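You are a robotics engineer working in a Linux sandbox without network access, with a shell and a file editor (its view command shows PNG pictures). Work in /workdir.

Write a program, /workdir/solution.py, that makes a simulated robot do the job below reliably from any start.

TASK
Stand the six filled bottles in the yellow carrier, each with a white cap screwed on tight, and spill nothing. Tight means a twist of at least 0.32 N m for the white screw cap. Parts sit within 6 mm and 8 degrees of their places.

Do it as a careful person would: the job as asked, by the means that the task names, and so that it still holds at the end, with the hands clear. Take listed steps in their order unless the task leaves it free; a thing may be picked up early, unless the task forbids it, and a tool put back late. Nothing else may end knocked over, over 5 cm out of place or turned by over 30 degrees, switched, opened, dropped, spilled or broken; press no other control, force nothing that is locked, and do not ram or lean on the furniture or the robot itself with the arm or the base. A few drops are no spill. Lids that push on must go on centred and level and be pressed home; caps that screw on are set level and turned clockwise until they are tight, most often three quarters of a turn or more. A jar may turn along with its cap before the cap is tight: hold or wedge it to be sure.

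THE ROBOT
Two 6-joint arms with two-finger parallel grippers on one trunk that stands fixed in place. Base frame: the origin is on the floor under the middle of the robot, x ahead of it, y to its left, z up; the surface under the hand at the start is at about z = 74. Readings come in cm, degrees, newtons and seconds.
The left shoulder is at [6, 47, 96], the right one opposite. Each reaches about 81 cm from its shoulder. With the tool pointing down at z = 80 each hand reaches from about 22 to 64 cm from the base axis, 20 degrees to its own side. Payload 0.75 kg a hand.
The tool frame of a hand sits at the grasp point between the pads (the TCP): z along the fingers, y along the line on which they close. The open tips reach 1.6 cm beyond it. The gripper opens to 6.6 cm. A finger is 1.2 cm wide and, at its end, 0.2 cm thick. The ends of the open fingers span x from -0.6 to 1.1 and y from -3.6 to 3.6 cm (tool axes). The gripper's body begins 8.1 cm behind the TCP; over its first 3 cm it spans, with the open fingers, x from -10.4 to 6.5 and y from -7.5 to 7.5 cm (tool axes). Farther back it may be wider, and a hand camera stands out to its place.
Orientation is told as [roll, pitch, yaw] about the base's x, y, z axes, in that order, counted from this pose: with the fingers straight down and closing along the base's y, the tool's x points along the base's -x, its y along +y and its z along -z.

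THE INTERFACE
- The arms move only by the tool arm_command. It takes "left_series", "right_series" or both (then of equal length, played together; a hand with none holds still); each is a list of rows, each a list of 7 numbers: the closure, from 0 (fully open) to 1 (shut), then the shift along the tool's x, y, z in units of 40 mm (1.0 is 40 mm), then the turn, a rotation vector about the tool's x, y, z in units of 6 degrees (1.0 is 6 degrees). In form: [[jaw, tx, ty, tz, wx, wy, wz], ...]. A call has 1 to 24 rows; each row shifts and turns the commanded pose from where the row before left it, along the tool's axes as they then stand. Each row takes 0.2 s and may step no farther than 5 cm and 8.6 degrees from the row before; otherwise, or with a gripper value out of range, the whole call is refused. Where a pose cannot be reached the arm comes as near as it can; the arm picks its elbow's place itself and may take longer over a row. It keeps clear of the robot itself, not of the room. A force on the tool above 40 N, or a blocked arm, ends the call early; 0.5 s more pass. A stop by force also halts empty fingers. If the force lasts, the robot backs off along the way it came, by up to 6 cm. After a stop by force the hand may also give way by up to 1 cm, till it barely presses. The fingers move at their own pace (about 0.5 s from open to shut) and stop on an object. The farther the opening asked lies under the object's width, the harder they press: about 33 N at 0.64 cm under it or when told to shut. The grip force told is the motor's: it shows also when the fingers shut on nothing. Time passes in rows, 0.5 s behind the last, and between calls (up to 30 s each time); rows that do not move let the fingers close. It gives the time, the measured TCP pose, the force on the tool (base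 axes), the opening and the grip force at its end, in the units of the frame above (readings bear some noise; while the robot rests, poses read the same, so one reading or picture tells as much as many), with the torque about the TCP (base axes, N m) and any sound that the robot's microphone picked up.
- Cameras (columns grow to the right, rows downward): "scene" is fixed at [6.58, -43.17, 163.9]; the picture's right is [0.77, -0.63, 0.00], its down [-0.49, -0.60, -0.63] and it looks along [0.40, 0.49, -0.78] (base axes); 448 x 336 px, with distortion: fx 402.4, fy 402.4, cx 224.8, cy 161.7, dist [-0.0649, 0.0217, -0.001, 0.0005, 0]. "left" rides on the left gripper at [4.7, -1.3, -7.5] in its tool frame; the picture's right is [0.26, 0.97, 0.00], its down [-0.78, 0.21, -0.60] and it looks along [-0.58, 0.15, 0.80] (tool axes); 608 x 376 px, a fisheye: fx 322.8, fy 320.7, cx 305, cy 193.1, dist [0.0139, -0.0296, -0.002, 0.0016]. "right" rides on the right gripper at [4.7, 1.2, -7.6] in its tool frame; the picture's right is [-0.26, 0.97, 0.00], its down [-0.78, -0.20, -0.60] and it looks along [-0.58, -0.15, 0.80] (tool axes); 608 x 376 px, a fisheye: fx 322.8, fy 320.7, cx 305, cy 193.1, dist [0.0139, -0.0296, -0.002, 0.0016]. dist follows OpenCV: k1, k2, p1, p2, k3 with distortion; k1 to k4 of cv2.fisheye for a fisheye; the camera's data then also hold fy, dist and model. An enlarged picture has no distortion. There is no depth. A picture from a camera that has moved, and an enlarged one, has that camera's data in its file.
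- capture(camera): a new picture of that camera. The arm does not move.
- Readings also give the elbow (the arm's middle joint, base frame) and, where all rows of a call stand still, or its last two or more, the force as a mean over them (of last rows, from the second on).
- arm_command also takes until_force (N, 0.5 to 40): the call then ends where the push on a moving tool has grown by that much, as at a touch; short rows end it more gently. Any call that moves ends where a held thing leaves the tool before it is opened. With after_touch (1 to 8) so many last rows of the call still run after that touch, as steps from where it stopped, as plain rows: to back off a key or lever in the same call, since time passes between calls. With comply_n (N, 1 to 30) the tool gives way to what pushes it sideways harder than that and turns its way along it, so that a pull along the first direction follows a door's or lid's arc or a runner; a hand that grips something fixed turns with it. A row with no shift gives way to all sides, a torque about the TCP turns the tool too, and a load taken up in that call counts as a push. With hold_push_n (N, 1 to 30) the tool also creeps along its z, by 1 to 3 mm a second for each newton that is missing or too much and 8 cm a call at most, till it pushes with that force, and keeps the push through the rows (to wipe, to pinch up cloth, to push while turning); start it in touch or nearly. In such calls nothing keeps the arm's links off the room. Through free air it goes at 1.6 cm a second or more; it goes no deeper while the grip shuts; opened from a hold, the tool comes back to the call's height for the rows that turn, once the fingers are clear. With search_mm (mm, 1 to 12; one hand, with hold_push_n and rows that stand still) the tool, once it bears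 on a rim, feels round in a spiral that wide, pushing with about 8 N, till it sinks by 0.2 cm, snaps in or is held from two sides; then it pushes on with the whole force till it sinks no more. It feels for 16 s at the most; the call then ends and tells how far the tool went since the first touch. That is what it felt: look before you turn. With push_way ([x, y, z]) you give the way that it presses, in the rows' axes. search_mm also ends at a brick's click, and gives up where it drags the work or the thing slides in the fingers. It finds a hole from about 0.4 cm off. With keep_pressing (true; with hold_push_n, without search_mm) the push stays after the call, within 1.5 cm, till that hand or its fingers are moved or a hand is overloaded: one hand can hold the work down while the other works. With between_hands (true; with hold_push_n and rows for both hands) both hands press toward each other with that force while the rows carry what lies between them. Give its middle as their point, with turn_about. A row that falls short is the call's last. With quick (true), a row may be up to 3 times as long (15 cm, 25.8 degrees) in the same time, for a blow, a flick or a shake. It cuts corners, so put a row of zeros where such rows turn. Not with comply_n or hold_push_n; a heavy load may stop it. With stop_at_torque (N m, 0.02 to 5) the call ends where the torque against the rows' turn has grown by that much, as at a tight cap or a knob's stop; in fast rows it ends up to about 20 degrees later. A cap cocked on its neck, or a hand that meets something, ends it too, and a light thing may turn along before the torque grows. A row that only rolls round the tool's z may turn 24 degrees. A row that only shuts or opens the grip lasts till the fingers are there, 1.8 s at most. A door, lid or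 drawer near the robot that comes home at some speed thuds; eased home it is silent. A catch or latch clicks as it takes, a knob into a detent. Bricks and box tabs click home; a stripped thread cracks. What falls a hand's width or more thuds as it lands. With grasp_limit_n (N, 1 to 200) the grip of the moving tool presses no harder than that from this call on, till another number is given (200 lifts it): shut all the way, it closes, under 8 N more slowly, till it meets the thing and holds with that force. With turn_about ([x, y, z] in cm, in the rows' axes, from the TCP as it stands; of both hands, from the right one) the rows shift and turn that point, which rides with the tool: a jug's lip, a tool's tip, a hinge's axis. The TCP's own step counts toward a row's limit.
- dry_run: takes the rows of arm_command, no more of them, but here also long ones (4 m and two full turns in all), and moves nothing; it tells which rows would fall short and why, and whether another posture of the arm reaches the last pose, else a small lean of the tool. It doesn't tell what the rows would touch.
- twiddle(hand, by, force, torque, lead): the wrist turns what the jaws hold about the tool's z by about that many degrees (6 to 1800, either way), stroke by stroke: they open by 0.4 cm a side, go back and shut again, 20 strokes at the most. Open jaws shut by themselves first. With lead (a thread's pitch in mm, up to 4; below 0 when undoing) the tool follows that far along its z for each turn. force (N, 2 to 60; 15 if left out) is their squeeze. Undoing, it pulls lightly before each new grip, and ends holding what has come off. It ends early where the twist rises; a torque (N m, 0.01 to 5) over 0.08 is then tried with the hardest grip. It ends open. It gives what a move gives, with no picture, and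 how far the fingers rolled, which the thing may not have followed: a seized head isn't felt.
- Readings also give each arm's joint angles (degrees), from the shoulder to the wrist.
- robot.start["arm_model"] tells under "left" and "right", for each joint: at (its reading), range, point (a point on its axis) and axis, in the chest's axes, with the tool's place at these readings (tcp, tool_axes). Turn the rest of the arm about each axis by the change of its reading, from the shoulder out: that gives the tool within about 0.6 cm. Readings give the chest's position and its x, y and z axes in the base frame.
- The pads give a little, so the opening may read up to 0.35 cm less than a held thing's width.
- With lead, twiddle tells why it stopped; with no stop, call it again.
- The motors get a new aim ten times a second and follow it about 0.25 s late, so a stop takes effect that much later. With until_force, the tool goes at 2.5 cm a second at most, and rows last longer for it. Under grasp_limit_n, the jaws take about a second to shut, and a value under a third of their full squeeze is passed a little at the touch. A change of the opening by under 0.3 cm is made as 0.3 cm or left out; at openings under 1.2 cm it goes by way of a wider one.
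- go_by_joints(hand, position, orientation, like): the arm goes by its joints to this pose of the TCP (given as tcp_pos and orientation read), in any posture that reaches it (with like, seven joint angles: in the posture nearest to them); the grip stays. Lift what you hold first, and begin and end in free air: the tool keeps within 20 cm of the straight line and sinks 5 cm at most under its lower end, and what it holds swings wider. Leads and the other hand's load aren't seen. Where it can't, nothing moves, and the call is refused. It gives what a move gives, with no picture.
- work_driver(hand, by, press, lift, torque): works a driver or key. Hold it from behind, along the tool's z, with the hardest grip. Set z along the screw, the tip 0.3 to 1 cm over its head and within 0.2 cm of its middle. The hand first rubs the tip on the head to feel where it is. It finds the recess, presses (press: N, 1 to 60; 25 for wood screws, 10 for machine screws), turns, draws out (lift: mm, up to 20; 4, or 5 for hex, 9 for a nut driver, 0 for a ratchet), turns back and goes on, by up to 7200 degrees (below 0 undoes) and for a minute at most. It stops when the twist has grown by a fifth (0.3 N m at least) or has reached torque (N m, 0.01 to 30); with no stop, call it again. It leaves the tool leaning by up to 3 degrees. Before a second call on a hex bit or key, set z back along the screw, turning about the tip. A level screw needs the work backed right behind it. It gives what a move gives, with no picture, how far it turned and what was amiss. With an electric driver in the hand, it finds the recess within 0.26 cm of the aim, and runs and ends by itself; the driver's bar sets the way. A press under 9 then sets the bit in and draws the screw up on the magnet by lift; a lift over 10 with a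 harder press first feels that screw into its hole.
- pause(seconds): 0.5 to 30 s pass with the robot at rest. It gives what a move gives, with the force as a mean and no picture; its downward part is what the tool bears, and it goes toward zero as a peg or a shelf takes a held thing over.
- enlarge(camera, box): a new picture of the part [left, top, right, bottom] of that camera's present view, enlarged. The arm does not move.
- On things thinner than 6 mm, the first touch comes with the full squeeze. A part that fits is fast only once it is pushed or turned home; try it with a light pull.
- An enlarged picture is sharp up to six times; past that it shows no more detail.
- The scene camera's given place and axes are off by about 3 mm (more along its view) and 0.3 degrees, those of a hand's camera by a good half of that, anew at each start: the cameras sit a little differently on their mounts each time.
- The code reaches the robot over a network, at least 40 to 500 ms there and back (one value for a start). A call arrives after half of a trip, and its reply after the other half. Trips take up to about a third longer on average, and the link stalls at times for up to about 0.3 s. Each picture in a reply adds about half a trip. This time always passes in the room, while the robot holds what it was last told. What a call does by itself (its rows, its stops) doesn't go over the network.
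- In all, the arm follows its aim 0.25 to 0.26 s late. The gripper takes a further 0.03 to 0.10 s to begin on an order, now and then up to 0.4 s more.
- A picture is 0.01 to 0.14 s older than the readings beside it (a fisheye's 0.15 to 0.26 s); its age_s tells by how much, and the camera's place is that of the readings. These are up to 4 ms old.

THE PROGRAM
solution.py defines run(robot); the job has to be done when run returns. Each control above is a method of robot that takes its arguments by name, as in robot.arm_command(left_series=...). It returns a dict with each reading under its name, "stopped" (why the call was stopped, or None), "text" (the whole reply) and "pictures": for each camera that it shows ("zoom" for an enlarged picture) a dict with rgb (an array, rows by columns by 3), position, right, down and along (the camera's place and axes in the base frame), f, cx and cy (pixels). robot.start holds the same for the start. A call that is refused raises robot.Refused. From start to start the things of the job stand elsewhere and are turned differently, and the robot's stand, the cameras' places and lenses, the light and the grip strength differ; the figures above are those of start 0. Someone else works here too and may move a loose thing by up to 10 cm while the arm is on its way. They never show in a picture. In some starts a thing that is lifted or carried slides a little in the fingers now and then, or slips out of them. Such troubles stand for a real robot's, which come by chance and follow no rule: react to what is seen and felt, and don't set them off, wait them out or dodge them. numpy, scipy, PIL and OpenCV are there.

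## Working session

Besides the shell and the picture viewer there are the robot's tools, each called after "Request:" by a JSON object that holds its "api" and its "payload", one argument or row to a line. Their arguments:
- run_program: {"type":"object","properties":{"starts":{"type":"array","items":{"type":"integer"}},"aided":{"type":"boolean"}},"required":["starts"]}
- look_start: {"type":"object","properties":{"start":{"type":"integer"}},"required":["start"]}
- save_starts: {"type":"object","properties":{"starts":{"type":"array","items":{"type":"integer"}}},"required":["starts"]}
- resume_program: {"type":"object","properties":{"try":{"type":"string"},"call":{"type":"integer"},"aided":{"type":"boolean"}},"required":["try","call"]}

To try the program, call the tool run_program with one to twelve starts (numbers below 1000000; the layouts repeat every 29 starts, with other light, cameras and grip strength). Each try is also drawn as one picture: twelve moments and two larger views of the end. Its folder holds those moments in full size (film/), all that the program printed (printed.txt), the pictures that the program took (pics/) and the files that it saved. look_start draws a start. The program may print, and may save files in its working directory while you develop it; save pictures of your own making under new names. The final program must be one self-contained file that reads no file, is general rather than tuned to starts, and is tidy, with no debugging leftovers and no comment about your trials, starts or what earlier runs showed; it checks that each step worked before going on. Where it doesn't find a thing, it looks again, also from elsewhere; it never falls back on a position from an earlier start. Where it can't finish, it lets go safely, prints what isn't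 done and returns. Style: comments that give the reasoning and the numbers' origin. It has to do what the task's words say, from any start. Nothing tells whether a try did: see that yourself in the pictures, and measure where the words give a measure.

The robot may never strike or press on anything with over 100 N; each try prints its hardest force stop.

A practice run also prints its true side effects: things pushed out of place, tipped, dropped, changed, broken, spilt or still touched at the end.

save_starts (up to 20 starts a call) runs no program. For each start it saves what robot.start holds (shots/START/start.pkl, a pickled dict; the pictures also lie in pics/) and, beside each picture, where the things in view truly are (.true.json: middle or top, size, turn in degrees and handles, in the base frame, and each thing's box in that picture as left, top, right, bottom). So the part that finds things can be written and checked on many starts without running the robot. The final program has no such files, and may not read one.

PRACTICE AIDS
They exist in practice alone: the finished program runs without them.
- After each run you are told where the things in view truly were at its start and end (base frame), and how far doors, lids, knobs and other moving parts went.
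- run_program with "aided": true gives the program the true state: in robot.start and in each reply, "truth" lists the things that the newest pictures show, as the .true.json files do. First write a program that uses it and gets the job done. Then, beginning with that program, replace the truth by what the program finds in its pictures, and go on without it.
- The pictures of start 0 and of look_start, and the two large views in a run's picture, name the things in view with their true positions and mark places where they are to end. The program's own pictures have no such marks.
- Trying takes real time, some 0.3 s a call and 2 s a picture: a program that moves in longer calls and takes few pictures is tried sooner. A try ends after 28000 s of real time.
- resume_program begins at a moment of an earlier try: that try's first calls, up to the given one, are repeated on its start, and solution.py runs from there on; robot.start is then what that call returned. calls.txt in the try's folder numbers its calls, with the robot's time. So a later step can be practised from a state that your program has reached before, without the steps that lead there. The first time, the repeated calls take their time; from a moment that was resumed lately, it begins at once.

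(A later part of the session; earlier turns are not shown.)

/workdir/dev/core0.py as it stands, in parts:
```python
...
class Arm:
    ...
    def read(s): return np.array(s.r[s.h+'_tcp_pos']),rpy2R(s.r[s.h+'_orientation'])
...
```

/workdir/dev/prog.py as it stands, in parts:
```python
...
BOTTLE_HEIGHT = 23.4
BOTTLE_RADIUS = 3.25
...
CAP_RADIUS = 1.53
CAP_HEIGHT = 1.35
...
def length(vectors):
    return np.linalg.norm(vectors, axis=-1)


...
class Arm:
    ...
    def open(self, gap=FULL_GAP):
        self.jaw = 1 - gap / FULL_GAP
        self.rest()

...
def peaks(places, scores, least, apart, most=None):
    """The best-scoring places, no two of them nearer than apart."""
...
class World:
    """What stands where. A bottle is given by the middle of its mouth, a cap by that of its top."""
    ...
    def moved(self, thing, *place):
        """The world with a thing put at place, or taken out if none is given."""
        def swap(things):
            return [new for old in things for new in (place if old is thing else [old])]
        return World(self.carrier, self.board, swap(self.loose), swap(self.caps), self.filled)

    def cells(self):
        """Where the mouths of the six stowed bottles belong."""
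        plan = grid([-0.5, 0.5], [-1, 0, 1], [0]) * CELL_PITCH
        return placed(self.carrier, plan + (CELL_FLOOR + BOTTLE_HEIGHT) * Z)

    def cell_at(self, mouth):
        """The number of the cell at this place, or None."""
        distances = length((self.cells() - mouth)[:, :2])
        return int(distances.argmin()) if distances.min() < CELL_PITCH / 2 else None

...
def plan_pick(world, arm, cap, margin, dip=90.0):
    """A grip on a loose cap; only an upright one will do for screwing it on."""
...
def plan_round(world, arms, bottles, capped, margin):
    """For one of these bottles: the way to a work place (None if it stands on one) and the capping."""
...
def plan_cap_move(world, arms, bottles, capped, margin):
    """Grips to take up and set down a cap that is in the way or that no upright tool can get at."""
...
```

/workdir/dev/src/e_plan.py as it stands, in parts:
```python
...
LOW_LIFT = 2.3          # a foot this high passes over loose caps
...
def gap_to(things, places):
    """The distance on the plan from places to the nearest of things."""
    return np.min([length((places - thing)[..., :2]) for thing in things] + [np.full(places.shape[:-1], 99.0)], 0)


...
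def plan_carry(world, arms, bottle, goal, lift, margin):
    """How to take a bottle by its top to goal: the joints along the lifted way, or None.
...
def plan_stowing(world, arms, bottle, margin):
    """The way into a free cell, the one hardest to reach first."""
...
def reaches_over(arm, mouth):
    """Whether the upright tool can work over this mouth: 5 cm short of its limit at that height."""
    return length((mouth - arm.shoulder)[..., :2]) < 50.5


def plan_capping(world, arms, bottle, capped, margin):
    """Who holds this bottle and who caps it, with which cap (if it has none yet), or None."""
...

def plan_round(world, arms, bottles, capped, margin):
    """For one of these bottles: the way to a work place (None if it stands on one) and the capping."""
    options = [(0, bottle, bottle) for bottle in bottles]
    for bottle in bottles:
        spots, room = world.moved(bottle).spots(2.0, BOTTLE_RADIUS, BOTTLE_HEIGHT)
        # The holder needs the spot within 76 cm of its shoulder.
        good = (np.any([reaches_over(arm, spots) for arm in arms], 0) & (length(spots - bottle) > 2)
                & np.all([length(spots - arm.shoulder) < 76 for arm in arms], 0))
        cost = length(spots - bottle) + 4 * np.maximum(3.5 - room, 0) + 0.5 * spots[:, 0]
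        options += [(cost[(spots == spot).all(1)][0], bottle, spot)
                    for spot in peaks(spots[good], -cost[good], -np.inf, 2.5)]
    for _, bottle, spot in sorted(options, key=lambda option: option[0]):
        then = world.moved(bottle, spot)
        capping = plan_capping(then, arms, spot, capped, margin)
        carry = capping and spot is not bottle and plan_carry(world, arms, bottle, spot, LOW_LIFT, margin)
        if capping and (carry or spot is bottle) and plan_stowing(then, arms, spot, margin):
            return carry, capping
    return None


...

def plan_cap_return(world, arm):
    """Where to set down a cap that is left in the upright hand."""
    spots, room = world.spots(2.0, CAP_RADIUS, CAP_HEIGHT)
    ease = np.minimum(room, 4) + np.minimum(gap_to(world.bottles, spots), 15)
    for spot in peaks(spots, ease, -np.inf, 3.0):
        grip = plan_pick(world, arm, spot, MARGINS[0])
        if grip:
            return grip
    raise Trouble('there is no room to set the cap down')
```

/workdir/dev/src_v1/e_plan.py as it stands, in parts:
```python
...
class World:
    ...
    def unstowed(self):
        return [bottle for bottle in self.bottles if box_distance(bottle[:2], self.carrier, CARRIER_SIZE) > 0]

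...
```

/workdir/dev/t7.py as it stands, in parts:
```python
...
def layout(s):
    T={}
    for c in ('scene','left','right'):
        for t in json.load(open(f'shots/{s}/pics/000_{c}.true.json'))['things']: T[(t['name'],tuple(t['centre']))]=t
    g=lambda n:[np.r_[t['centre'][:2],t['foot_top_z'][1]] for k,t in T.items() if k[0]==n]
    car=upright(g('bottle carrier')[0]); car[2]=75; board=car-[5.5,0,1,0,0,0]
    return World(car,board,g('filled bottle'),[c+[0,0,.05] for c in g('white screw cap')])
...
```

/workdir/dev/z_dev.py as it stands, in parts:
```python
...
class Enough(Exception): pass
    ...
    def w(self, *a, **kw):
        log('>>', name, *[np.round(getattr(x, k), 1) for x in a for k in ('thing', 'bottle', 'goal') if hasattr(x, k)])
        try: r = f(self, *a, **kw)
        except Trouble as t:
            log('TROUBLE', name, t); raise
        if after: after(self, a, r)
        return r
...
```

```bash
cd /workdir; sed -n 291,540p dev/src/f_job.py; cat dev/z_dev.py; cat dev/t7.py dev/t8.py dev/lg.py dev/mk.sh dev/build.sh
```

```text
        """Lower the bottle in stages till the ground bears it. If it meets something sooner, such
        as the carrier's rim, lift it again. Tell whether it is down."""
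        def above():
            return arm.pose()[0][2] - position[2]

        start = above()
        for height in np.arange(start - 3.5, 2, -3.5):
            arm.line(position + height * Z, axes, 0.6)
            if above() > height + 1.0:
                break
        else:
            arm.line(position + 0.8 * Z, axes, 0.8)
            arm.settle(position + 0.8 * Z, axes, 0.25, 0.8)
            arm.line(position - LOAD_SAG * Z, axes, 0.4)
            if not arm.holding:
                raise Trouble('the bottle has slipped out')
            if above() < 0.9:       # a cap under its foot would keep it 1.35 cm up
                return True
        arm.line(position + (start + LOAD_SAG) * Z, axes, 0.8)
        return False

    # ---- capping

    def hold(self, grip):
        """Take the bottle by its waist without shifting it, and give the place of its mouth."""
        arm, axes = grip.arm, grip.axes
        pose = self.locate(arm, grip.thing)
        view = self.approach(arm, waist_grip(pose[:3], axes), axes, FULL_GAP)
        pose, support = fit([view], self.shapes(grip.thing)[:1], pose, [0.15, 0.15, 0.1, 0, 0, 0], CLOSING_IN)
        if support[0] < 0.15:
            raise Trouble('the bottle is not where it was')
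        position = waist_grip(pose[:3], axes)
        arm.settle(position - STAND_OFF * axes[:, 2], axes, 0.25, 0.4)
        arm.line(position, axes, 1.0)
        arm.settle(position, axes, 0.15, 0.3)
        arm.shut(BOTTLE_SQUEEZE)
        if not 4.3 < arm.gap < 5.6:
            raise Trouble('the bottle is not in the fingers')
        return np.r_[pose[:2], grip.thing[2]]

    def set_cap(self, arm, mouth, axes):
        """Press the held cap onto the neck. Tell whether it went on."""
        for _ in range(3):
            # From here the camera sees the mouth just past the held cap.
            beside = mouth - axes @ [2.0, 0, 6.0]
            self.travel(arm, arm.solve(beside, axes))
            arm.settle(beside, axes, 0.25, 0.4)
            if not arm.holding:
                raise Trouble('the cap has slipped out')
            view = self.look(arm, whole=True)
            position, now = arm.pose()
            bore, support = fit([view], [BORE], upright(mouth), [0.5, 0.5, 0, 0, 0, 0], CLOSING_IN)
            expected = upright(position + 0.48 * now[:, 2])     # as cap_grip leaves its top
            cap, cap_support = fit([view], [HELD_CAP], expected, [0.15, 0.15, 0.05, 0, 0, 0], (12, 8, 5, 3, 2.5))
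            if min(support[0], cap_support[0]) < 0.25 or length(cap - expected) > 0.45:
                return False
            mouth, top = bore[:3], (cap[:3] - position) @ now
            level = mouth + CAP_HEIGHT * Z - axes @ top         # the TCP with the cap's rim at the mouth
            arm.line(level + 1.5 * Z, axes, 1.0)
            arm.line(level + 0.6 * Z, axes, 0.5)
            arm.settle(level + 0.6 * Z, axes, 0.09, 0.25, top)
            arm.line(level - 0.2 * Z, axes, 0.3)
            for feeling in ({}, {'search_mm': 3}):
                arm.rest(8, hold_push_n=5, **feeling)
                if level[2] - arm.pose()[0][2] > 0.4:           # it sinks 0.75 cm before it meets the thread
                    return True
            arm.line(level + 3 * Z, axes, 1.0)
        return False

    def regrip_cap(self, arm, mouth, axes):
        """Take hold of a cap that already sits on the neck."""
        top = mouth + (CAP_RISE + 0.1) * Z
        view = self.approach(arm, top, axes, CAP_GAP)
        pose, support = fit([view], [SCREWED_CAP], upright(mouth), [0.2, 0.2, 0.1, 0, 0, 0], CLOSING_IN)
        position = np.r_[pose[:2] if support[0] > 0.4 else mouth[:2], top[2] + 0.4]
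        arm.line(position, axes, 1.0)
        arm.settle(position, axes, 0.12, 0.15)
        arm.shut(CAP_SQUEEZE)
        if abs(arm.gap - ON_CAP) > 0.3:
            self.let_go(arm, CAP_GAP)
            raise Trouble('the cap is not on the neck')

    def roll(self, arm, degrees, step, **options):
        """Roll the tool clockwise (seen from above); give how far it went and whether it was stopped."""
        before, rows = arm.joints[5], int(abs(degrees) / step) + 1
        stopped = arm.send(np.tile([0, 0, 0, 0, 0, degrees / rows / 6], (rows, 1)), **options)
        return arm.sign * (arm.joints[5] - before), stopped

    def stroke_left(self, arm, least):
        """How far the wrist can still roll on; if that is under least, it takes a new hold first."""
        if ROLL_LIMIT - arm.sign * arm.joints[5] < least:
            position = arm.pose()[0]
            arm.open(CAP_GAP)
            self.roll(arm, -240, 22)
            arm.settle(position, tool_axes(bearing(-arm.pose()[1][:, 0])), 0.12, 0.15)
            arm.shut(CAP_SQUEEZE)
            if abs(arm.gap - ON_CAP) > 0.3:
                raise Trouble('the cap is not in the fingers')
        return ROLL_LIMIT - arm.sign * arm.joints[5]

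    def tighten(self, arm):
        """Turn on in steps of 3 degrees, and give the greatest twist felt.

        Friction makes the turning hand read too much and the holding one too little: the mean is used.
        """
        self.stroke_left(arm, 50)
        twists = [0]
        while len(twists) <= 16 and max(twists) < AMPLE_TWIST:
            arm.send([[0, 0, 0, 0, 0, 0.5], [0] * 6, [0] * 6])
            twists.append((arm.reading('torque')[2] - self.other(arm).reading('torque')[2]) / 2)
        return max(twists)

    def screw(self, arm, turned):
        """Turn the cap in strokes till it seats, and tighten it. Tell whether it took the thread.

        The thread is about 350 degrees long, of which turned are done. A cap that binds much sooner is cocked.
        """
        while turned < 900:
            # A stop takes effect 0.25 s late, so the turn slows where the seat may come.
            stroke, step = (240 - turned, 12) if turned < 220 else (140, 6)
            went, stopped = self.roll(arm, min(stroke, self.stroke_left(arm, 50)), step,
                                      hold_push_n=5, stop_at_torque=0.15)
            turned += went
            if stopped:
                twist = self.tighten(arm)
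                if twist > 0.2 and turned < 200:
                    return False
                if twist > ENOUGH_TWIST:
                    return True
                if twist > 0.2:
                    raise Trouble('the cap slips before it is tight')
                turned += 48
        return False

    def unscrew(self, arm):
        self.link.call('twiddle', hand=arm.name, by=-540, force=30, lead=-3)
        arm.shut(CAP_SQUEEZE)
        position, axes = arm.pose()
        arm.line(position + 3 * Z, axes, 0.5)

    def fasten(self, arm, mouth, fresh):
        """Screw on the cap in the fingers or, if not fresh, the one on the neck. Tell whether it is tight."""
        # Rolled this far back, the wrist has over 300 degrees left for the first stroke.
        axes = tool_axes(bearing(mouth - arm.shoulder) + 150)
        if not fresh:
            self.regrip_cap(arm, mouth, axes)
        elif not self.set_cap(arm, mouth, axes):
            return False
        try:
            tight = self.screw(arm, 0 if fresh else 220)
        except Trouble:
            self.let_go(arm, CAP_GAP)
            raise
        self.let_go(arm, CAP_GAP) if tight else self.unscrew(arm)
        return tight

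    def cap_bottle(self, plan):
        capper, holder, bottle = plan.capper, plan.hold.arm, plan.hold.thing
        if plan.pick:
            self.take_cap(plan.pick)
            self.park(capper, -150 * capper.sign)
        self.tight = False
        try:
            mouth = self.hold(plan.hold)
            self.tight = self.fasten(capper, mouth, fresh=bool(plan.pick))
        finally:
            self.park(capper)
            if holder.jaw:
                self.let_go(holder, FULL_GAP)
            self.park(holder)
        if not self.tight:
            self.put_cap(plan_cap_return(self.world, capper))
            raise Trouble('the cap does not go on straight')
        self.world, self.capped = self.world.moved(bottle, mouth), [mouth]

    # ---- the whole

    def stow(self):
        """Stand the tightly capped bottle in the carrier, if there is a way from where it stands."""
        bottle = min(self.world.loose, key=lambda mouth: gap_to(self.capped[:1], mouth))
        for margin in MARGINS:
            plan = plan_stowing(self.world, self.arms, bottle, margin)
            if plan:
                self.carry(plan)
                self.tight = False
                return True
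        return False

    def step(self):
        """Do the next thing that the table calls for."""
        for arm in self.arms:
            if arm.holding:
                return self.put_cap(plan_cap_return(self.world, arm))
        if self.capped and self.tight and self.stow():
            return
        capped = bool(self.capped)
        bottles = [bottle for bottle in self.world.loose if self.is_capped(bottle) == capped]
        for margin in MARGINS:
            plan = plan_round(self.world, self.arms, bottles, capped, margin)
            if plan:
                carry, capping = plan
                if carry:
                    self.carry(carry)
                if not (capped and self.tight):
                    self.cap_bottle(capping)
                self.stow()
                return
            grips = plan_cap_move(self.world, self.arms, bottles, capped, margin)
            if grips:
                self.take_cap(grips[0])
                return self.put_cap(grips[1])
        raise Trouble('no way to go on is found')

    def work(self):
        """Work till the carrier is full. Give up after four troubles in a row with nothing gained."""
        setbacks, found = 0, 0
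        while setbacks < 4:
            try:
                self.survey() if self.world else self.calibrate()
                if len(self.world.filled) == 6:
                    return
                # A bottle that has fallen over would be in the way unseen.
                if len(self.world.bottles) < found:
                    raise Trouble('a bottle is missing')
                found = min(len(self.world.bottles), 6)
                while len(self.world.filled) < 6:
                    filled = len(self.world.filled)
                    self.step()
                    setbacks *= len(self.world.filled) == filled
            except Trouble as trouble:
                print('Looking again:', trouble)
                setbacks += 1


def run(robot):
    job = Job(robot)
    job.work()
    left = 6 - len(job.world.filled) if job.world else 6
    print(f'Not done: {left} of the bottles are not capped and in the carrier.' if left else 'Done.')


# ======================= development tail (not part of the program)
import pickle, time, sys, traceback, zlib
np.set_printoptions(precision=2, suppress=True, linewidth=220)
DEV = dict(job=None, n=0, pics=[], t0=time.time(), rounds=99, truth=True, count=0, keep=None, last=None)
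_LOG = open('log.txt', 'w')
def log(*a):
    j = DEV['job']
    print(f"{j.link.readings.get('clock', 0):6.1f} #{DEV['n']:<4d}" if j else '', *a, file=_LOG, flush=True)
def where(depth=2):
    names = [f.name for f in traceback.extract_stack()[:-depth] if f.name not in ('_run_code', '_run_module_as_main', '_run_module_code', 'run_path', 'w', '<module>', '<listcomp>', 'run', 'work', 'step', '_call')]
    return '.'.join(names[-3:])
_call0 = Link.call
def _call(self, control, **k):
    t = time.time(); r = _call0(self, control, **k); DEV['n'] += 1
    DEV['slow'] = DEV.get('slow', 0) + (time.time() - t > 70)
    if DEV['slow'] > 4: log('TOO SLOW'); raise Enough
    if 'truth' in r and control == 'capture': DEV['last'] = r['truth'] if isinstance(r['truth'], list) else r['truth']['things']
    if control == 'arm_command':
        a = [a for a in DEV['job'].arms if a.name + '_series' in k][0]; p, R = a.pose()
        extra = [l for l in r['text'].split('\n') if not l.startswith(('stops so', 'left_', 'right_', 'chest', 'clock', 'left j', 'right j'))]
        o = {x: v for x, v in k.items() if 'series' not in x}
        log(' ', where(), a.name[0], len(k[a.name + '_series']), o or '', 'p', p, 'z', R[:, 2].round(3), 'q', a.joints.round(1), 'F', a.reading('force'), 'Tz', a.reading('torque')[2], DEV['job'].other(a).reading('torque')[2], 'gap', a.gap, a.reading('grasp_force'), extra or '', f'{time.time()-t:.0f}s')
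    return r
Link.call = _call
def gauge(p):
    c, t = DEV['gauge']
    return np.r_[c[:2] + turn(2, c[5])[:2, :2] @ (np.array(p[:2]) - t[:2]), p[2]]
def truths(name, near, n=1):
    T = [t for t in DEV['last'] or [] if t['name'] == name]
    if not T or 'gauge' not in DEV: return 'none'
    t = min(T, key=lambda t: length(gauge(t['centre']) - near))
    return f"{name[-6:]} {gauge(t['centre'])} top {t['foot_top_z'][1]} tilt {t['tilt']} yaw {t['yaw']}"
def peek(tag, near):
    j = DEV['job']
    if 'truth' not in j.link.robot.start or not DEV['truth']: return
    j.link.call('capture', camera='scene')
    log('TRUTH', tag, truths('filled bottle', near - 11.7 * Z), '|', truths('white screw cap', near))
_look0 = Job.look
def _look(self, arm, whole=False):
    v = _look0(self, arm, whole); tag = where(); v.index = len(DEV['pics'])
    pic = {k: x for k, x in v.picture.items() if k != 'rgb'}
    DEV['pics'].append(dict(tag=tag, whole=whole, holding=arm.holding, n=DEV['n'], arm=arm.name, pic=pic, readings={k: x for k, x in self.link.readings.items() if k not in ('pictures', 'truth', 'text')}, truth=DEV['last'], world=self.world and pickle.loads(pickle.dumps(vars(self.world))), fits=[]))
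    log('LOOK', v.index, tag, arm.name)
    return v
Job.look = _look
_fit0 = fit
def fit(views, shapes, expected, spread, *a, **k):
    pose, sup = _fit0(views, shapes, expected, spread, *a, **k)
    if len(views) == 1 and not DEV.get('quiet'):
        if 'carrier_is_gone' in where(): return log('GONE?', sup) or (pose, sup)
        name = [n for n, x in globals().items() if x is shapes[0]][0]
        DEV['pics'][views[0].index]['fits'].append((name, np.array(expected), pose, sup))
        log('FIT', where(), name, pose, 'moved', (pose - expected), 'sup', sup, '' if name == 'CARRIER' else truths('white screw cap', pose[:3]) if name.endswith('CAP') else truths('filled bottle', pose[:3] - 11.7 * Z))
    return pose, sup
_best0 = best_fit
def best_fit(views, shapes, guesses, *a, **k):
    DEV['quiet'] = True; pose, sup = _best0(views, shapes, guesses, *a, **k); DEV['quiet'] = False
    name = [n for n, x in globals().items() if x is shapes[0]][0]
    if len(views) == 1: DEV['pics'][views[0].index]['fits'].append((name, np.array(guesses[0]), pose, sup))
    log('FIT', where(), name, pose, 'moved', (pose - guesses[0]), 'sup', sup.mean().round(2), truths('filled bottle', pose[:3] - 11.7 * Z) if 'BOTTLE' in name else '')
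    return pose, sup
_check0 = Job.check
def _check(self, view):
    b, s = blueness([view], np.reshape(self.world.loose, (-1, 3))); log('CHECK', b[s > .2], s[s > .2])
    return _check0(self, view)
Job.check = _check
def dump():
    j = DEV['job']
    pickle.dump(dict(pics=DEV['pics'], cal={a.name: a.calibration for a in j.arms}, eye={a.name: (a.eye, a.eye_axes, a.shoulder) for a in j.arms}, gauge=DEV.get('gauge')), open('log.pkl', 'wb'))
_stock0 = Job.take_stock
def _stock(self, views):
    ok = _stock0(self, views); carrier = self.world.carrier
    if 'gauge' not in DEV:
        T = [t for p in DEV['pics'] for t in p['truth'] or [] if t['name'] == 'bottle carrier']
        if T: DEV['gauge'] = carrier.copy(), np.array(T[0]['centre'])
        for a in self.arms: log('CAL', a.name, a.calibration.round(3).tolist())
    log('STOCK', ok, carrier, 'bottles', np.round(self.world.loose, 1).tolist(), 'capped', len(self.capped), 'filled', sorted(map(int, self.world.filled)), 'caps', np.round(self.world.caps, 1).tolist()); dump()
    return ok
Job.take_stock = _stock
class Enough(Exception): pass
def wrap(name, after=None):
    f = getattr(Job, name)
    def w(self, *a, **kw):
        log('>>', name, *[np.round(getattr(x, k), 1) for x in a for k in ('thing', 'bottle', 'goal') if hasattr(x, k)])
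        try: r = f(self, *a, **kw)
        except Trouble as t:
            log('TROUBLE', name, t); raise
        if after: after(self, a, r)
        return r
    setattr(Job, name, w)
wrap('take_cap'); wrap('put_cap'); wrap('stow'); wrap('survey'); wrap('cap_bottle')
wrap('carry', lambda j, a, r: peek('carried', a[0].goal))
wrap('hold', lambda j, a, r: peek('held', r))
wrap('set_cap', lambda j, a, r: peek(f'set {r}', a[1]))
wrap('screw', lambda j, a, r: peek(f'screwed {r}', a[0].pose()[0]))
wrap('tighten', lambda j, a, r: log('TWIST', round(r, 2)))
wrap('aim'); wrap('lower', lambda j, a, r: log('LOWER', r, round(a[0].pose()[0][2] - a[1][2], 2)))
def _after_step(j, a, r):
    DEV['count'] += 1
    if DEV['count'] >= DEV['rounds']: raise Enough
wrap('step', _after_step)
_init0 = Job.__init__
def _init(self, robot):
    _init0(self, robot); DEV['job'] = self
Job.__init__ = _init
_run0 = run
def run(robot):
    try: _run0(robot)
    except Enough: pass
    except Exception: log(traceback.format_exc()); print(traceback.format_exc()[-600:])
    finally:
        dump(); print('filled', len(DEV['job'].world.filled), 'real', round(time.time() - DEV['t0']))
_step1 = Job.step
def _step2(self):
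    _step1(self)
    if DEV.get('survey') and DEV['survey'](self): self.survey()
Job.step = _step2
import sys,json,glob,os; sys.path.insert(0,'dev')
from t1 import *
def layout(s):
    T={}
    for c in ('scene','left','right'):
        for t in json.load(open(f'shots/{s}/pics/000_{c}.true.json'))['things']: T[(t['name'],tuple(t['centre']))]=t
    g=lambda n:[np.r_[t['centre'][:2],t['foot_top_z'][1]] for k,t in T.items() if k[0]==n]
    car=upright(g('bottle carrier')[0]); car[2]=75; board=car-[5.5,0,1,0,0,0]
    return World(car,board,g('filled bottle'),[c+[0,0,.05] for c in g('white screw cap')])
RB.start=pickle.load(open('shots/0/start.pkl','rb')); arms=[Arm(Link(RB),h) for h in('right','left')]
def dip(a,q): return np.degrees(np.arcsin(-a.chain(q)[1][2,2]))
if __name__=='__main__':
  for s in map(int,sys.argv[1:]):
    w=layout(s); o=f'{s} car{w.carrier[:2]}'
    while w.unstowed() and w.caps:
        t=time.time()
        for m in (1.2,0.6):
            r=plan_round(w,arms,w.unstowed(),False,m)
            if r: break
        if not r: o+=f'\n  STUCK {np.array(w.unstowed())[:,:2].tolist()} caps {np.array(w.caps)[:,:2].tolist()} t{time.time()-t:.0f}'; break
        carry,cp=r; b=cp.hold.thing
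        if carry: w=w.moved(carry.bottle,carry.goal)
        w=w.moved(cp.pick.thing); st=plan_stowing(w,arms,b,m); w=w.moved(b,st.goal)
        o+=f'\n  m{m} t{time.time()-t:.0f} '+(f'{carry.arm.name[0]} {carry.bottle[:2].round()} n{len(carry.path)} d{dip(carry.arm,carry.path[0]):.0f}' if carry else 'stay')+f' -> {b[:2].round()} cap {cp.capper.name[0]} {cp.pick.thing[:2].round()} az{bearing(cp.hold.axes[:,2]):.0f} stow {st.arm.name[0]} {st.goal[:2].round()} n{len(st.path)} d{dip(st.arm,st.path[0]):.0f}'
    print(o,flush=True)
import sys; sys.path.insert(0,'dev')
from t7 import *
def perturb(w,rng):
    while True:
        isb=rng.random()<.6; t=(w.bottles if isb else w.caps)[rng.integers(5)]; a=rng.uniform(0,360); p=t+turn(2,a)[:,0]*rng.uniform(4,10)
        o=w.moved(t); r=BOTTLE_RADIUS if isb else CAP_RADIUS
        if box_distance(p[:2],w.board,BOARD_SIZE)<-r and gap_to(o.bottles,p)>r+4.2 and gap_to(o.caps,p)>r+2.5 and box_distance(p[:2],w.carrier,CARRIER_SIZE)>r+1:
            p[2]=BOARD_TOP+(BOTTLE_HEIGHT if isb else CAP_HEIGHT); return w.moved(t,p)
def sim(w):
    o=''; T=time.time(); n=0
    while w.unstowed() and w.caps:
        r=g=None
        for m in (1.2,0.6):
            r=plan_round(w,arms,w.unstowed(),False,m)
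            if r: break
            g=plan_cap_move(w,arms,w.unstowed(),False,m)
            if g: break
        if g:
            o+=f' [cap {g[0].arm.name[0]} d{np.degrees(np.arcsin(-g[0].axes[2,2])):.0f} {g[0].thing[:2].round()}>{g[1].thing[:2].round()}]'; w=w.moved(g[0].thing,g[1].thing); n+=1
            if n>8: return o+' LOOP'
            continue
        if not r: return o+f' STUCK {np.array(w.unstowed())[:,:2].round(1).tolist()} caps {np.array(w.caps)[:,:2].round(1).tolist()}'
        carry,cp=r; b=cp.hold.thing
        if carry: w=w.moved(carry.bottle,carry.goal); o+=f" <q2 {carry.path[:,1].max():.0f} dip {carry.dip:.0f} q5 {carry.path[-1,4]:.0f}>" if carry.path[:,1].max()>26 else ""
        w=w.moved(cp.pick.thing); st=plan_stowing(w,arms,b,m); w=w.moved(b,st.goal)
        o+=f' {"!" if m<1 else ""}{carry.arm.name[0] if carry else "-"}{cp.capper.name[0]}{st.arm.name[0]}'
    return o+f' t{time.time()-T:.0f}'
if __name__=='__main__':
  for s in map(int,sys.argv[2:]):
    w=layout(s)
    if int(sys.argv[1]): w=perturb(w,np.random.default_rng(s+100*int(sys.argv[1])))
    print(s,w.carrier[:2],sim(w),flush=True)
"""load a run's log.pkl -> arms, views"""
import sys,pickle,time,glob; sys.path.insert(0,'dev')
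from prog import *
import prog
np.set_printoptions(precision=2,suppress=True,linewidth=200)
class RB: pass
class Run:
    def __init__(s,d):
        s.d=d if '/' in d else 'runs/'+d
        L=pickle.load(open(s.d+'/log.pkl','rb')); s.L=L; s.pics=L['pics']
        s.link=Link.__new__(Link); s.link.readings={}
        s.arms={}; import os; s.files=sorted([f for f in glob.glob(s.d+'/pics/*t.png') if not os.path.basename(f).startswith('000_')],key=lambda f:int(os.path.basename(f).split('_')[0]))
        for h in ('right','left'):
            a=Arm.__new__(Arm); a.link,a.name=s.link,h; a.sign=1 if h=='right' else -1
            a.eye,a.eye_axes,a.shoulder=L['eye'][h]; a.calibration=L['cal'][h].copy(); a.jaw=0; a.came_from=np.zeros(6)
            s.arms[h]=a
    def view(s,i,hide=True):
        p=s.pics[i]; s.link.readings.update(p['readings']); pic=dict(p['pic'])
        pic['rgb']=cv2.imread(s.files[i])[:,:,::-1].copy()
        a=s.arms[p['arm']]; a.jaw=1 if p.get('holding') else 0; v=View(a,pic); hide and not p.get('whole') and v.hide_hands(s.arms["left" if p["arm"]=="right" else "right"]); v.rec=p; v.index=i
        return v
    def gauge(s,p):
        c,t=s.L['gauge']; return np.r_[c[:2]+turn(2,c[5])[:2,:2]@(np.array(p[:2])-t[:2]),p[2]]
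    def truth(s,i,name,near):
        T=[t for t in s.pics[i]['truth'] if t['name']==name]
        t=min(T,key=lambda t:length(s.gauge(t['centre'])-near)); return s.gauge(t['centre']),t
def draw(v,items,k=1,box=None,mask=True):
    im=v.picture['rgb'][:,:,::-1].copy()
    if mask: im[(v.hidden>0)]=im[(v.hidden>0)]//2+np.array([0,0,60],np.uint8)
    im=cv2.resize(im,None,fx=k,fy=k,interpolation=cv2.INTER_CUBIC)
    for it in items:
        sh,pose=it[:2]; col=it[2] if len(it)>2 else (0,0,255)
        for u in outline_in(v,sh,pose)[1]: cv2.circle(im,tuple(int(a) for a in (u*k+(k-1)/2).round()),0 if k<2 else 1,col,-1)
        if len(it)<3:
            e=Edges(v,sh,pose,2.5)
            for u,m in zip(e.pixels,e.misses()):
                if abs(m)<1: cv2.circle(im,tuple(int(a) for a in (u*k+(k-1)/2).round()),1,(0,255,0),-1)
    if box: im=im[box[1]*k:box[3]*k,box[0]*k:box[2]*k]
    return im
def mont(ims,n,f='dev/a.png'):
    ims=list(ims)
    while len(ims)%n: ims.append(ims[0]*0)
    cv2.imwrite(f,np.vstack([np.hstack(ims[i:i+n]) for i in range(0,len(ims),n)]))
#!/bin/bash
# usage: mk.sh "python lines to append"
cd /workdir; bash dev/build.sh; cat dev/prog.py dev/z_dev.py > solution.py; echo "$1" >> solution.py; python -m pyflakes solution.py 2>/dev/null | head; python -c "import ast;ast.parse(open('solution.py').read())"
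#!/bin/bash
cd /workdir; cat dev/src/[a-y]_*.py > dev/prog.py
```

```bash
cd /workdir; cat dev/t1.py | head -20; ls shots | tr '\n' ' '
python - <<'E'
import re
s=open('dev/t7.py').read()
s=s[:s.index("if __name__")]
open('dev/t7.py','w').write(s)
s=open('dev/t8.py').read()
s=s.replace('w.unstowed()','w.loose').replace("t=(w.bottles if isb else w.caps)","t=(w.loose if isb else w.caps)").replace("w=w.moved(b,st.goal)","w=w.moved(b); w.filled.add(w.cell_at(st.goal))")
open('dev/t8.py','w').write(s)
E
bash dev/build.sh; (timeout 550 python dev/t8.py 0 0 1 2 3 4 5 6 7 8 9 10 11 12 13 14 > /tmp/a.txt 2>&1 &) ; timeout 550 python dev/t8.py 0 15 16 18 19 20 21 22 23 24 25 26 27 28 > /tmp/b.txt 2>&1; sleep 20; cat /tmp/a.txt /tmp/b.txt
```

```text
import sys,pickle,time; sys.path.insert(0,'dev')
from prog import *
np.set_printoptions(precision=2,suppress=True,linewidth=200)
class RB: pass
def things(T): return T if isinstance(T,list) else T['things']
def load(s):
    LOG,FR,st=pickle.load(open(f'runs/011_start{s}/log.pkl','rb')); RB.start=st
    link=Link(RB); arms={h:Arm(link,h) for h in ('left','right')}; views=[]
    for tag,h,r,pic,T in LOG:
        link.readings.update(r); v=View(arms[h],pic); v.tag=tag; views.append(v)
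    return arms,views,things(st['truth'])
def draw(v,items,k=1):
    im=v.picture['rgb'][:,:,::-1].copy(); im[(v.hidden>0)]=im[(v.hidden>0)]//2+np.array([0,0,60],np.uint8)
    im=cv2.resize(im,None,fx=k,fy=k)
    for sh,pose in items:
        for u in outline_in(v,sh,pose)[1]: cv2.circle(im,tuple(int(a) for a in (u*k+(k-1)/2).round()),0,(0,0,255),-1)
        e=Edges(v,sh,pose,2.5)
        for u,m in zip(e.pixels,e.misses()):
            if abs(m)<1: cv2.circle(im,tuple(int(a) for a in (u*k+(k-1)/2).round()),1,(0,255,0),-1)
    return im
0 1 10 11 12 13 14 15 16 18 19 2 20 21 22 23 24 25 26 27 28 3 4 5 6 7 8 9 0 [49.6  1. ]  -ll -rr rrl lll rrr [cap l d70 [37. 14.]>[30.  8.]] lll t8
1 [54.6 -4. ]  lll rrr [cap r d70 [34. 12.]>[35. -1.]] rrr [cap l d70 [44.  7.]>[38.  3.]] <q2 30 dip 40 q5 90> lll [cap l d70 [36. 18.]>[35. -1.]] rrr [cap l d45 [ 43. -14.]>[52. 19.]] llr t23
2 [49.6 -9. ]  -ll llr rrr [cap r d70 [39.  1.]>[35.  0.]] lll [cap r d45 [ 47. -28.]>[ 37. -38.]] rrr [cap r d45 [39. -9.]>[30. -6.]] rrr t19
3 [49.6  1. ]  rrl -rr lll rrr lll rll t6
4 [ 54.6 -14. ]  llr rrr rrr <q2 42 dip 35 q5 58> lrr [cap r d55 [43. -5.]>[35.  1.]] <q2 29 dip 40 q5 86> llr [cap l d70 [36. 13.]>[35. -1.]] rrr t9
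5 [ 49.6 -14. ]  lll rrr rrr [cap r d70 [36.  9.]>[30.  5.]] <q2 31 dip 40 q5 90> lll [cap r d70 [ 34. -10.]>[30. -1.]] llr [cap r d55 [ 35. -21.]>[30. -7.]] rrr t13
6 [ 49.6 -14. ]  -ll lrr rrr rrr [cap l d55 [42.  1.]>[33.  1.]] rrr [cap l d55 [ 39. -11.]>[47. 13.]] <q2 33 dip 40 q5 94> llr t23
7 [44.6 -4. ]  lll lll rrr rrr [cap r d70 [ 34. -12.]>[30. -7.]] rrr STUCK [[53.3, 26.6]] caps [[53.9, -20.0]]
8 [49.6  1. ]  -ll rrr lll rlr lll [cap r d55 [39. -4.]>[ 39. -26.]] rrl t20
9 [ 49.6 -14. ]  -ll llr rrr rrr rrr [cap l d45 [39. -7.]>[47. 11.]] llr t17
10 [54.6 -9. ]  lll rrr rrr [cap l d70 [35. 16.]>[35.  4.]] lll [cap l d70 [40. 13.]>[35.  2.]] <q2 34 dip 40 q5 96> llr [cap r d70 [ 36. -15.]>[35. -6.]] rrr t13
11 [49.6  1. ]  rrr lll rrr lll rlr [cap r d55 [ 39. -10.]>[30. -2.]] lll t8
12 [49.6  1. ]  -ll -rr lll rrr lll [cap r d45 [39. -7.]>[ 35. -26.]] rrl t16
15 [49.6  1. ]  -ll -rr rrl rrr [cap r d70 [ 37. -13.]>[30. -2.]] lll [cap r d55 [38. -2.]>[30. -2.]] lll t17
16 [49.6 -9. ]  -ll llr rrr rrr rrr [cap l d55 [44.  6.]>[47. 14.]] llr t27
18 [49.6  1. ]  -rr lll rrr lll [cap l d70 [39. 10.]>[30.  2.]] rrr [cap r d55 [39.  2.]>[30.  2.]] lll t12
19 [49.6  1. ]  -rr rrr lll [cap l d45 [48. 18.]>[30.  2.]] rrr [cap l d70 [37. 15.]>[30.  8.]] lll t12
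20 [54.6  1. ]  -rr llr rrl <q2 28 dip 40 q5 89> rrr <q2 28 dip 45 q5 35> lrr [cap l d70 [43. 15.]>[35.  4.]] lll t7
21 [49.6 -4. ]  -ll llr rrr rrr rrr t7
22 [49.6  1. ]  -rr lll rrr lll rrr [cap r d55 [39. -8.]>[30. -2.]] lll t8
23 [49.6 -9. ]  -ll rrr llr rrr [cap r d55 [38. -1.]>[30.  0.]] rrr [cap l d55 [ 37. -12.]>[47. 14.]] llr t26
24 [49.6  1. ]  -ll -rr lll rrr lll [cap r d70 [ 37. -12.]>[ 37. -26.]] rrl t17
25 [54.6 -4. ]  rrr rrr rrr lll <q2 29 dip 40 q5 34> lrr [cap l d70 [40. 13.]>[44. 25.]] llr t15
26 [49.6 -9. ]  lll rrr lrr lll [cap r d70 [ 30. -14.]>[30. -6.]] rrr [cap r d55 [38.  3.]>[30.  2.]] rrr t13
27 [49.6  1. ]  -ll -rr lll lll rlr [cap l d70 [44. 16.]>[30.  2.]] rrl t25
28 [49.6  1. ]  rrl rrr lll rrr lll rll t10
```

```bash
cd /workdir; tail -2 /tmp/a.txt; cat > dev/t9.py <<'E'
import sys; sys.path.insert(0,'dev')
from t8 import *
w=layout(7); print(w.carrier,w.board); print(np.array(w.loose)); print(np.array(w.caps))
w=World(w.carrier,w.board,[np.array([53.3,26.6,98.4])],[np.array([53.9,-20,76.35])],[0,1,3,4,5])
print(w.cells())
for f in ([0,1,3,4,5],[0,2,3,4,5],[1,2,3,4,5]):
    w.filled=set(f)
    for m in (1.2,.6):
        r=plan_round(w,arms,w.loose,True,m); print(f,m,'capped',r and (r[0] and (r[0].arm.name,r[0].goal), r[1].capper.name))
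        print([ (a.name,d) for a in arms for d in (90.,70.,55.,45.) if plan_pick(w,a,w.caps[0],m,d)])
        g=plan_cap_move(w,arms,w.loose,False,m); print(g and (g[0].arm.name,g[1].thing))
E
python dev/t9.py
```

```text
11 [49.6  1. ]  rrr lll rrr lll rlr [cap r d55 [ 39. -10.]>[30. -2.]] lll t8
12 [49.6  1. ]  -ll -rr lll rrr lll [cap r d45 [39. -7.]>[ 35. -26.]] rrl t16
[44.6 -4.  75.   0.   0.   0. ] [39.1 -4.  74.   0.   0.   0. ]
[[ 49.6  13.5  98.4]
 [ 53.3  26.6  98.4]
 [ 42.9  22.2  98.4]
 [ 45.7 -21.   98.4]
 [ 46.6 -31.   98.4]
 [ 36.3 -24.4  98.4]]
[[ 28.6   15.5   76.35]
 [ 36.    22.9   76.35]
 [ 28.1  -18.9   76.35]
 [ 53.9  -20.    76.35]
 [ 33.7  -12.5   76.35]
 [ 26.7  -24.9   76.35]]
[[ 40.95 -11.3   98.9 ]
 [ 40.95  -4.    98.9 ]
 [ 40.95   3.3   98.9 ]
 [ 48.25 -11.3   98.9 ]
 [ 48.25  -4.    98.9 ]
 [ 48.25   3.3   98.9 ]]
[0, 1, 3, 4, 5] 1.2 capped (('left', array([42.36, 19.38, 98.4 ])), 'left')
[('right', 70.0), ('right', 55.0), ('right', 45.0)]
('right', array([25.43, -2.99, 76.35]))
[0, 1, 3, 4, 5] 0.6 capped (('left', array([42.36, 19.38, 98.4 ])), 'left')
[('right', 70.0), ('right', 55.0), ('right', 45.0)]
('right', array([25.43, -2.99, 76.35]))
[0, 2, 3, 4, 5] 1.2 capped (('left', array([38.01, 21.42, 98.4 ])), 'left')
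[('right', 70.0), ('right', 55.0), ('right', 45.0)]
('right', array([25.43, -2.99, 76.35]))
[0, 2, 3, 4, 5] 0.6 capped (('left', array([42.36, 19.38, 98.4 ])), 'left')
[('right', 70.0), ('right', 55.0), ('right', 45.0)]
('right', array([25.43, -2.99, 76.35]))
[1, 2, 3, 4, 5] 1.2 capped (('left', array([27.15, 11.25, 98.4 ])), 'left')
[('right', 70.0), ('right', 55.0), ('right', 45.0)]
None
[1, 2, 3, 4, 5] 0.6 capped (('left', array([27.15, 11.25, 98.4 ])), 'left')
[('right', 70.0), ('right', 55.0), ('right', 45.0)]
None
```

```bash
cd /workdir; pgrep -af t8; python - <<'E'
s=open('dev/src/e_plan.py').read()
old=s[s.index("def plan_round("):s.index("def plan_cap_return(")]
new='''def plan_rounds(world, arms, bottles, capped, margin):
    """Ways to get one of these bottles capped and stowed, the shortest first.

    Each is the way to a work place (None if the bottle stands on one) and the capping there.
    """
    options = [(0, bottle, bottle) for bottle in bottles]
    for bottle in bottles:
        spots, room = world.moved(bottle).spots(2.0, BOTTLE_RADIUS, BOTTLE_HEIGHT)
        # The holder needs the spot within 76 cm of its shoulder.
        good = (np.any([reaches_over(arm, spots) for arm in arms], 0) & (length(spots - bottle) > 2)
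                & np.all([length(spots - arm.shoulder) < 76 for arm in arms], 0))
        cost = length(spots - bottle) + 4 * np.maximum(3.5 - room, 0) + 0.5 * spots[:, 0]
        options += [(cost[(spots == spot).all(1)][0], bottle, spot)
                    for spot in peaks(spots[good], -cost[good], -np.inf, 2.5)]
    for _, bottle, spot in sorted(options, key=lambda option: option[0]):
        then = world.moved(bottle, spot)
        capping = plan_capping(then, arms, spot, capped, margin)
        carry = None
        if capping and spot is not bottle:
            carry = plan_carry(world, arms, bottle, spot, LOW_LIFT, margin)
        if capping and (carry or spot is bottle) and plan_stowing(then, arms, spot, margin):
            yield carry, capping


def plan_cap_move(world, arms, bottles, capped, margin):
    """Grips to take up and set down a cap that is in the way or that no upright tool can get at."""
    for cap in world.caps:
        without = world.moved(cap)
        picks = [(pick, dip) for dip, arm in product((70.0, 90.0, 55.0, 45.0), arms)
                 for pick in [plan_pick(world, arm, cap, margin, dip)] if pick]
        for carry, capping in plan_rounds(without, arms, bottles, True, margin) if picks else ():
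            then = without.moved(carry.bottle, carry.goal, carry.bottle) if carry else without
            spots, room = then.spots(2.0, CAP_RADIUS, CAP_HEIGHT)
            ease = np.minimum(room, 4) + np.minimum(gap_to(then.bottles, spots), 15) - length(spots - cap) / 20
            ease[length((spots - capping.capper.shoulder)[:, :2]) > 55] = -np.inf
            for spot in peaks(spots, ease, -np.inf, 3.0, most=12):
                if not capped and not plan_pick(then, capping.capper, spot, margin + 0.5):
                    continue
                for pick, dip in picks:
                    put = plan_pick(without, pick.arm, spot, margin, dip)
                    if put:
                        return pick, put
    return None


'''
s=s.replace(old,new)
open('dev/src/e_plan.py','w').write(s)
s=open('dev/src/f_job.py').read()
s=s.replace("""            plan = plan_round(self.world, self.arms, bottles, capped, margin)
            if plan:
                carry, capping = plan
                if carry:""","""            for carry, capping in plan_rounds(self.world, self.arms, bottles, capped, margin):
                if carry:""")
open('dev/src/f_job.py','w').write(s)
s=open('dev/t8.py').read()
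s=s.replace("r=plan_round(w,arms,w.loose,False,m)","r=next(plan_rounds(w,arms,w.loose,False,m),None)")
open('dev/t8.py','w').write(s)
E
bash dev/build.sh; timeout 500 python dev/t8.py 0 7 13 14 > /tmp/a.txt 2>&1 & timeout 500 python dev/t8.py 1 0 1 2 3 4 5 6 7 8 9 10 > /tmp/b.txt 2>&1; wait; cat /tmp/a.txt /tmp/b.txt
```

```text
7 [44.6 -4. ]  lll lll rrr rrr [cap r d70 [ 34. -12.]>[30. -7.]] rrr [cap r d70 [ 54. -20.]>[25. -3.]] llr t31
13 [49.6  1. ]  -rr llr lll rrl lll [cap r d55 [39. -2.]>[ 35. -26.]] rrl t17
14 [49.6 -9. ]  lll rrr lrr lll rrr [cap r d70 [ 37. -15.]>[30. -8.]] rrr t10
0 [49.6  1. ]  -ll -rr rrl lll rrr [cap l d70 [37. 14.]>[30.  8.]] lll t7
1 [54.6 -4. ]  lll [cap r d70 [34. 12.]>[35. -1.]] rrr [cap l d70 [44.  7.]>[35. -1.]] rrr [cap l d70 [36. 18.]>[35.  5.]] <q2 30 dip 40 q5 90> lll [cap r d70 [ 38. -10.]>[38. -5.]] rrr [cap l d45 [ 43. -14.]>[52. 19.]] llr t24
2 [49.6 -9. ]  lll llr rrr [cap r d70 [39.  1.]>[35.  0.]] lll [cap r d45 [ 47. -28.]>[ 37. -38.]] rrr [cap r d45 [39. -9.]>[30. -6.]] rrr t16
3 [49.6  1. ]  rrl -rr lll rrr lll rll t5
4 [ 54.6 -14. ]  llr rrr rrr <q2 42 dip 35 q5 58> lrr [cap r d55 [43. -5.]>[35.  1.]] <q2 29 dip 40 q5 86> llr [cap l d70 [36. 13.]>[35. -1.]] rrr t8
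5 [ 49.6 -14. ]  lll rrr [cap l d70 [36.  9.]>[47. 15.]] <q2 31 dip 40 q5 90> llr [cap r d70 [ 34. -10.]>[33. -1.]] lll rrr rrr t13
6 [ 49.6 -14. ]  lll lrr rrr rrr [cap l d55 [42.  1.]>[33.  1.]] rrr [cap l d55 [ 39. -11.]>[47. 13.]] <q2 33 dip 40 q5 94> llr t22
7 [44.6 -4. ]  -rr lll lll rrr rrr [cap r d70 [ 54. -20.]>[25. -3.]] llr t26
8 [49.6  1. ]  -ll rrr lll rlr lll [cap r d55 [39. -4.]>[ 39. -26.]] rrl t19
9 [ 49.6 -14. ]  -ll llr rrr rrr rrr [cap l d45 [39. -7.]>[47. 11.]] llr t15
10 [54.6 -9. ]  lll rrr rrr [cap l d70 [35. 16.]>[35.  4.]] lll [cap l d70 [40. 13.]>[35.  2.]] <q2 34 dip 40 q5 96> llr [cap r d70 [ 36. -15.]>[35. -6.]] rrr t12
```

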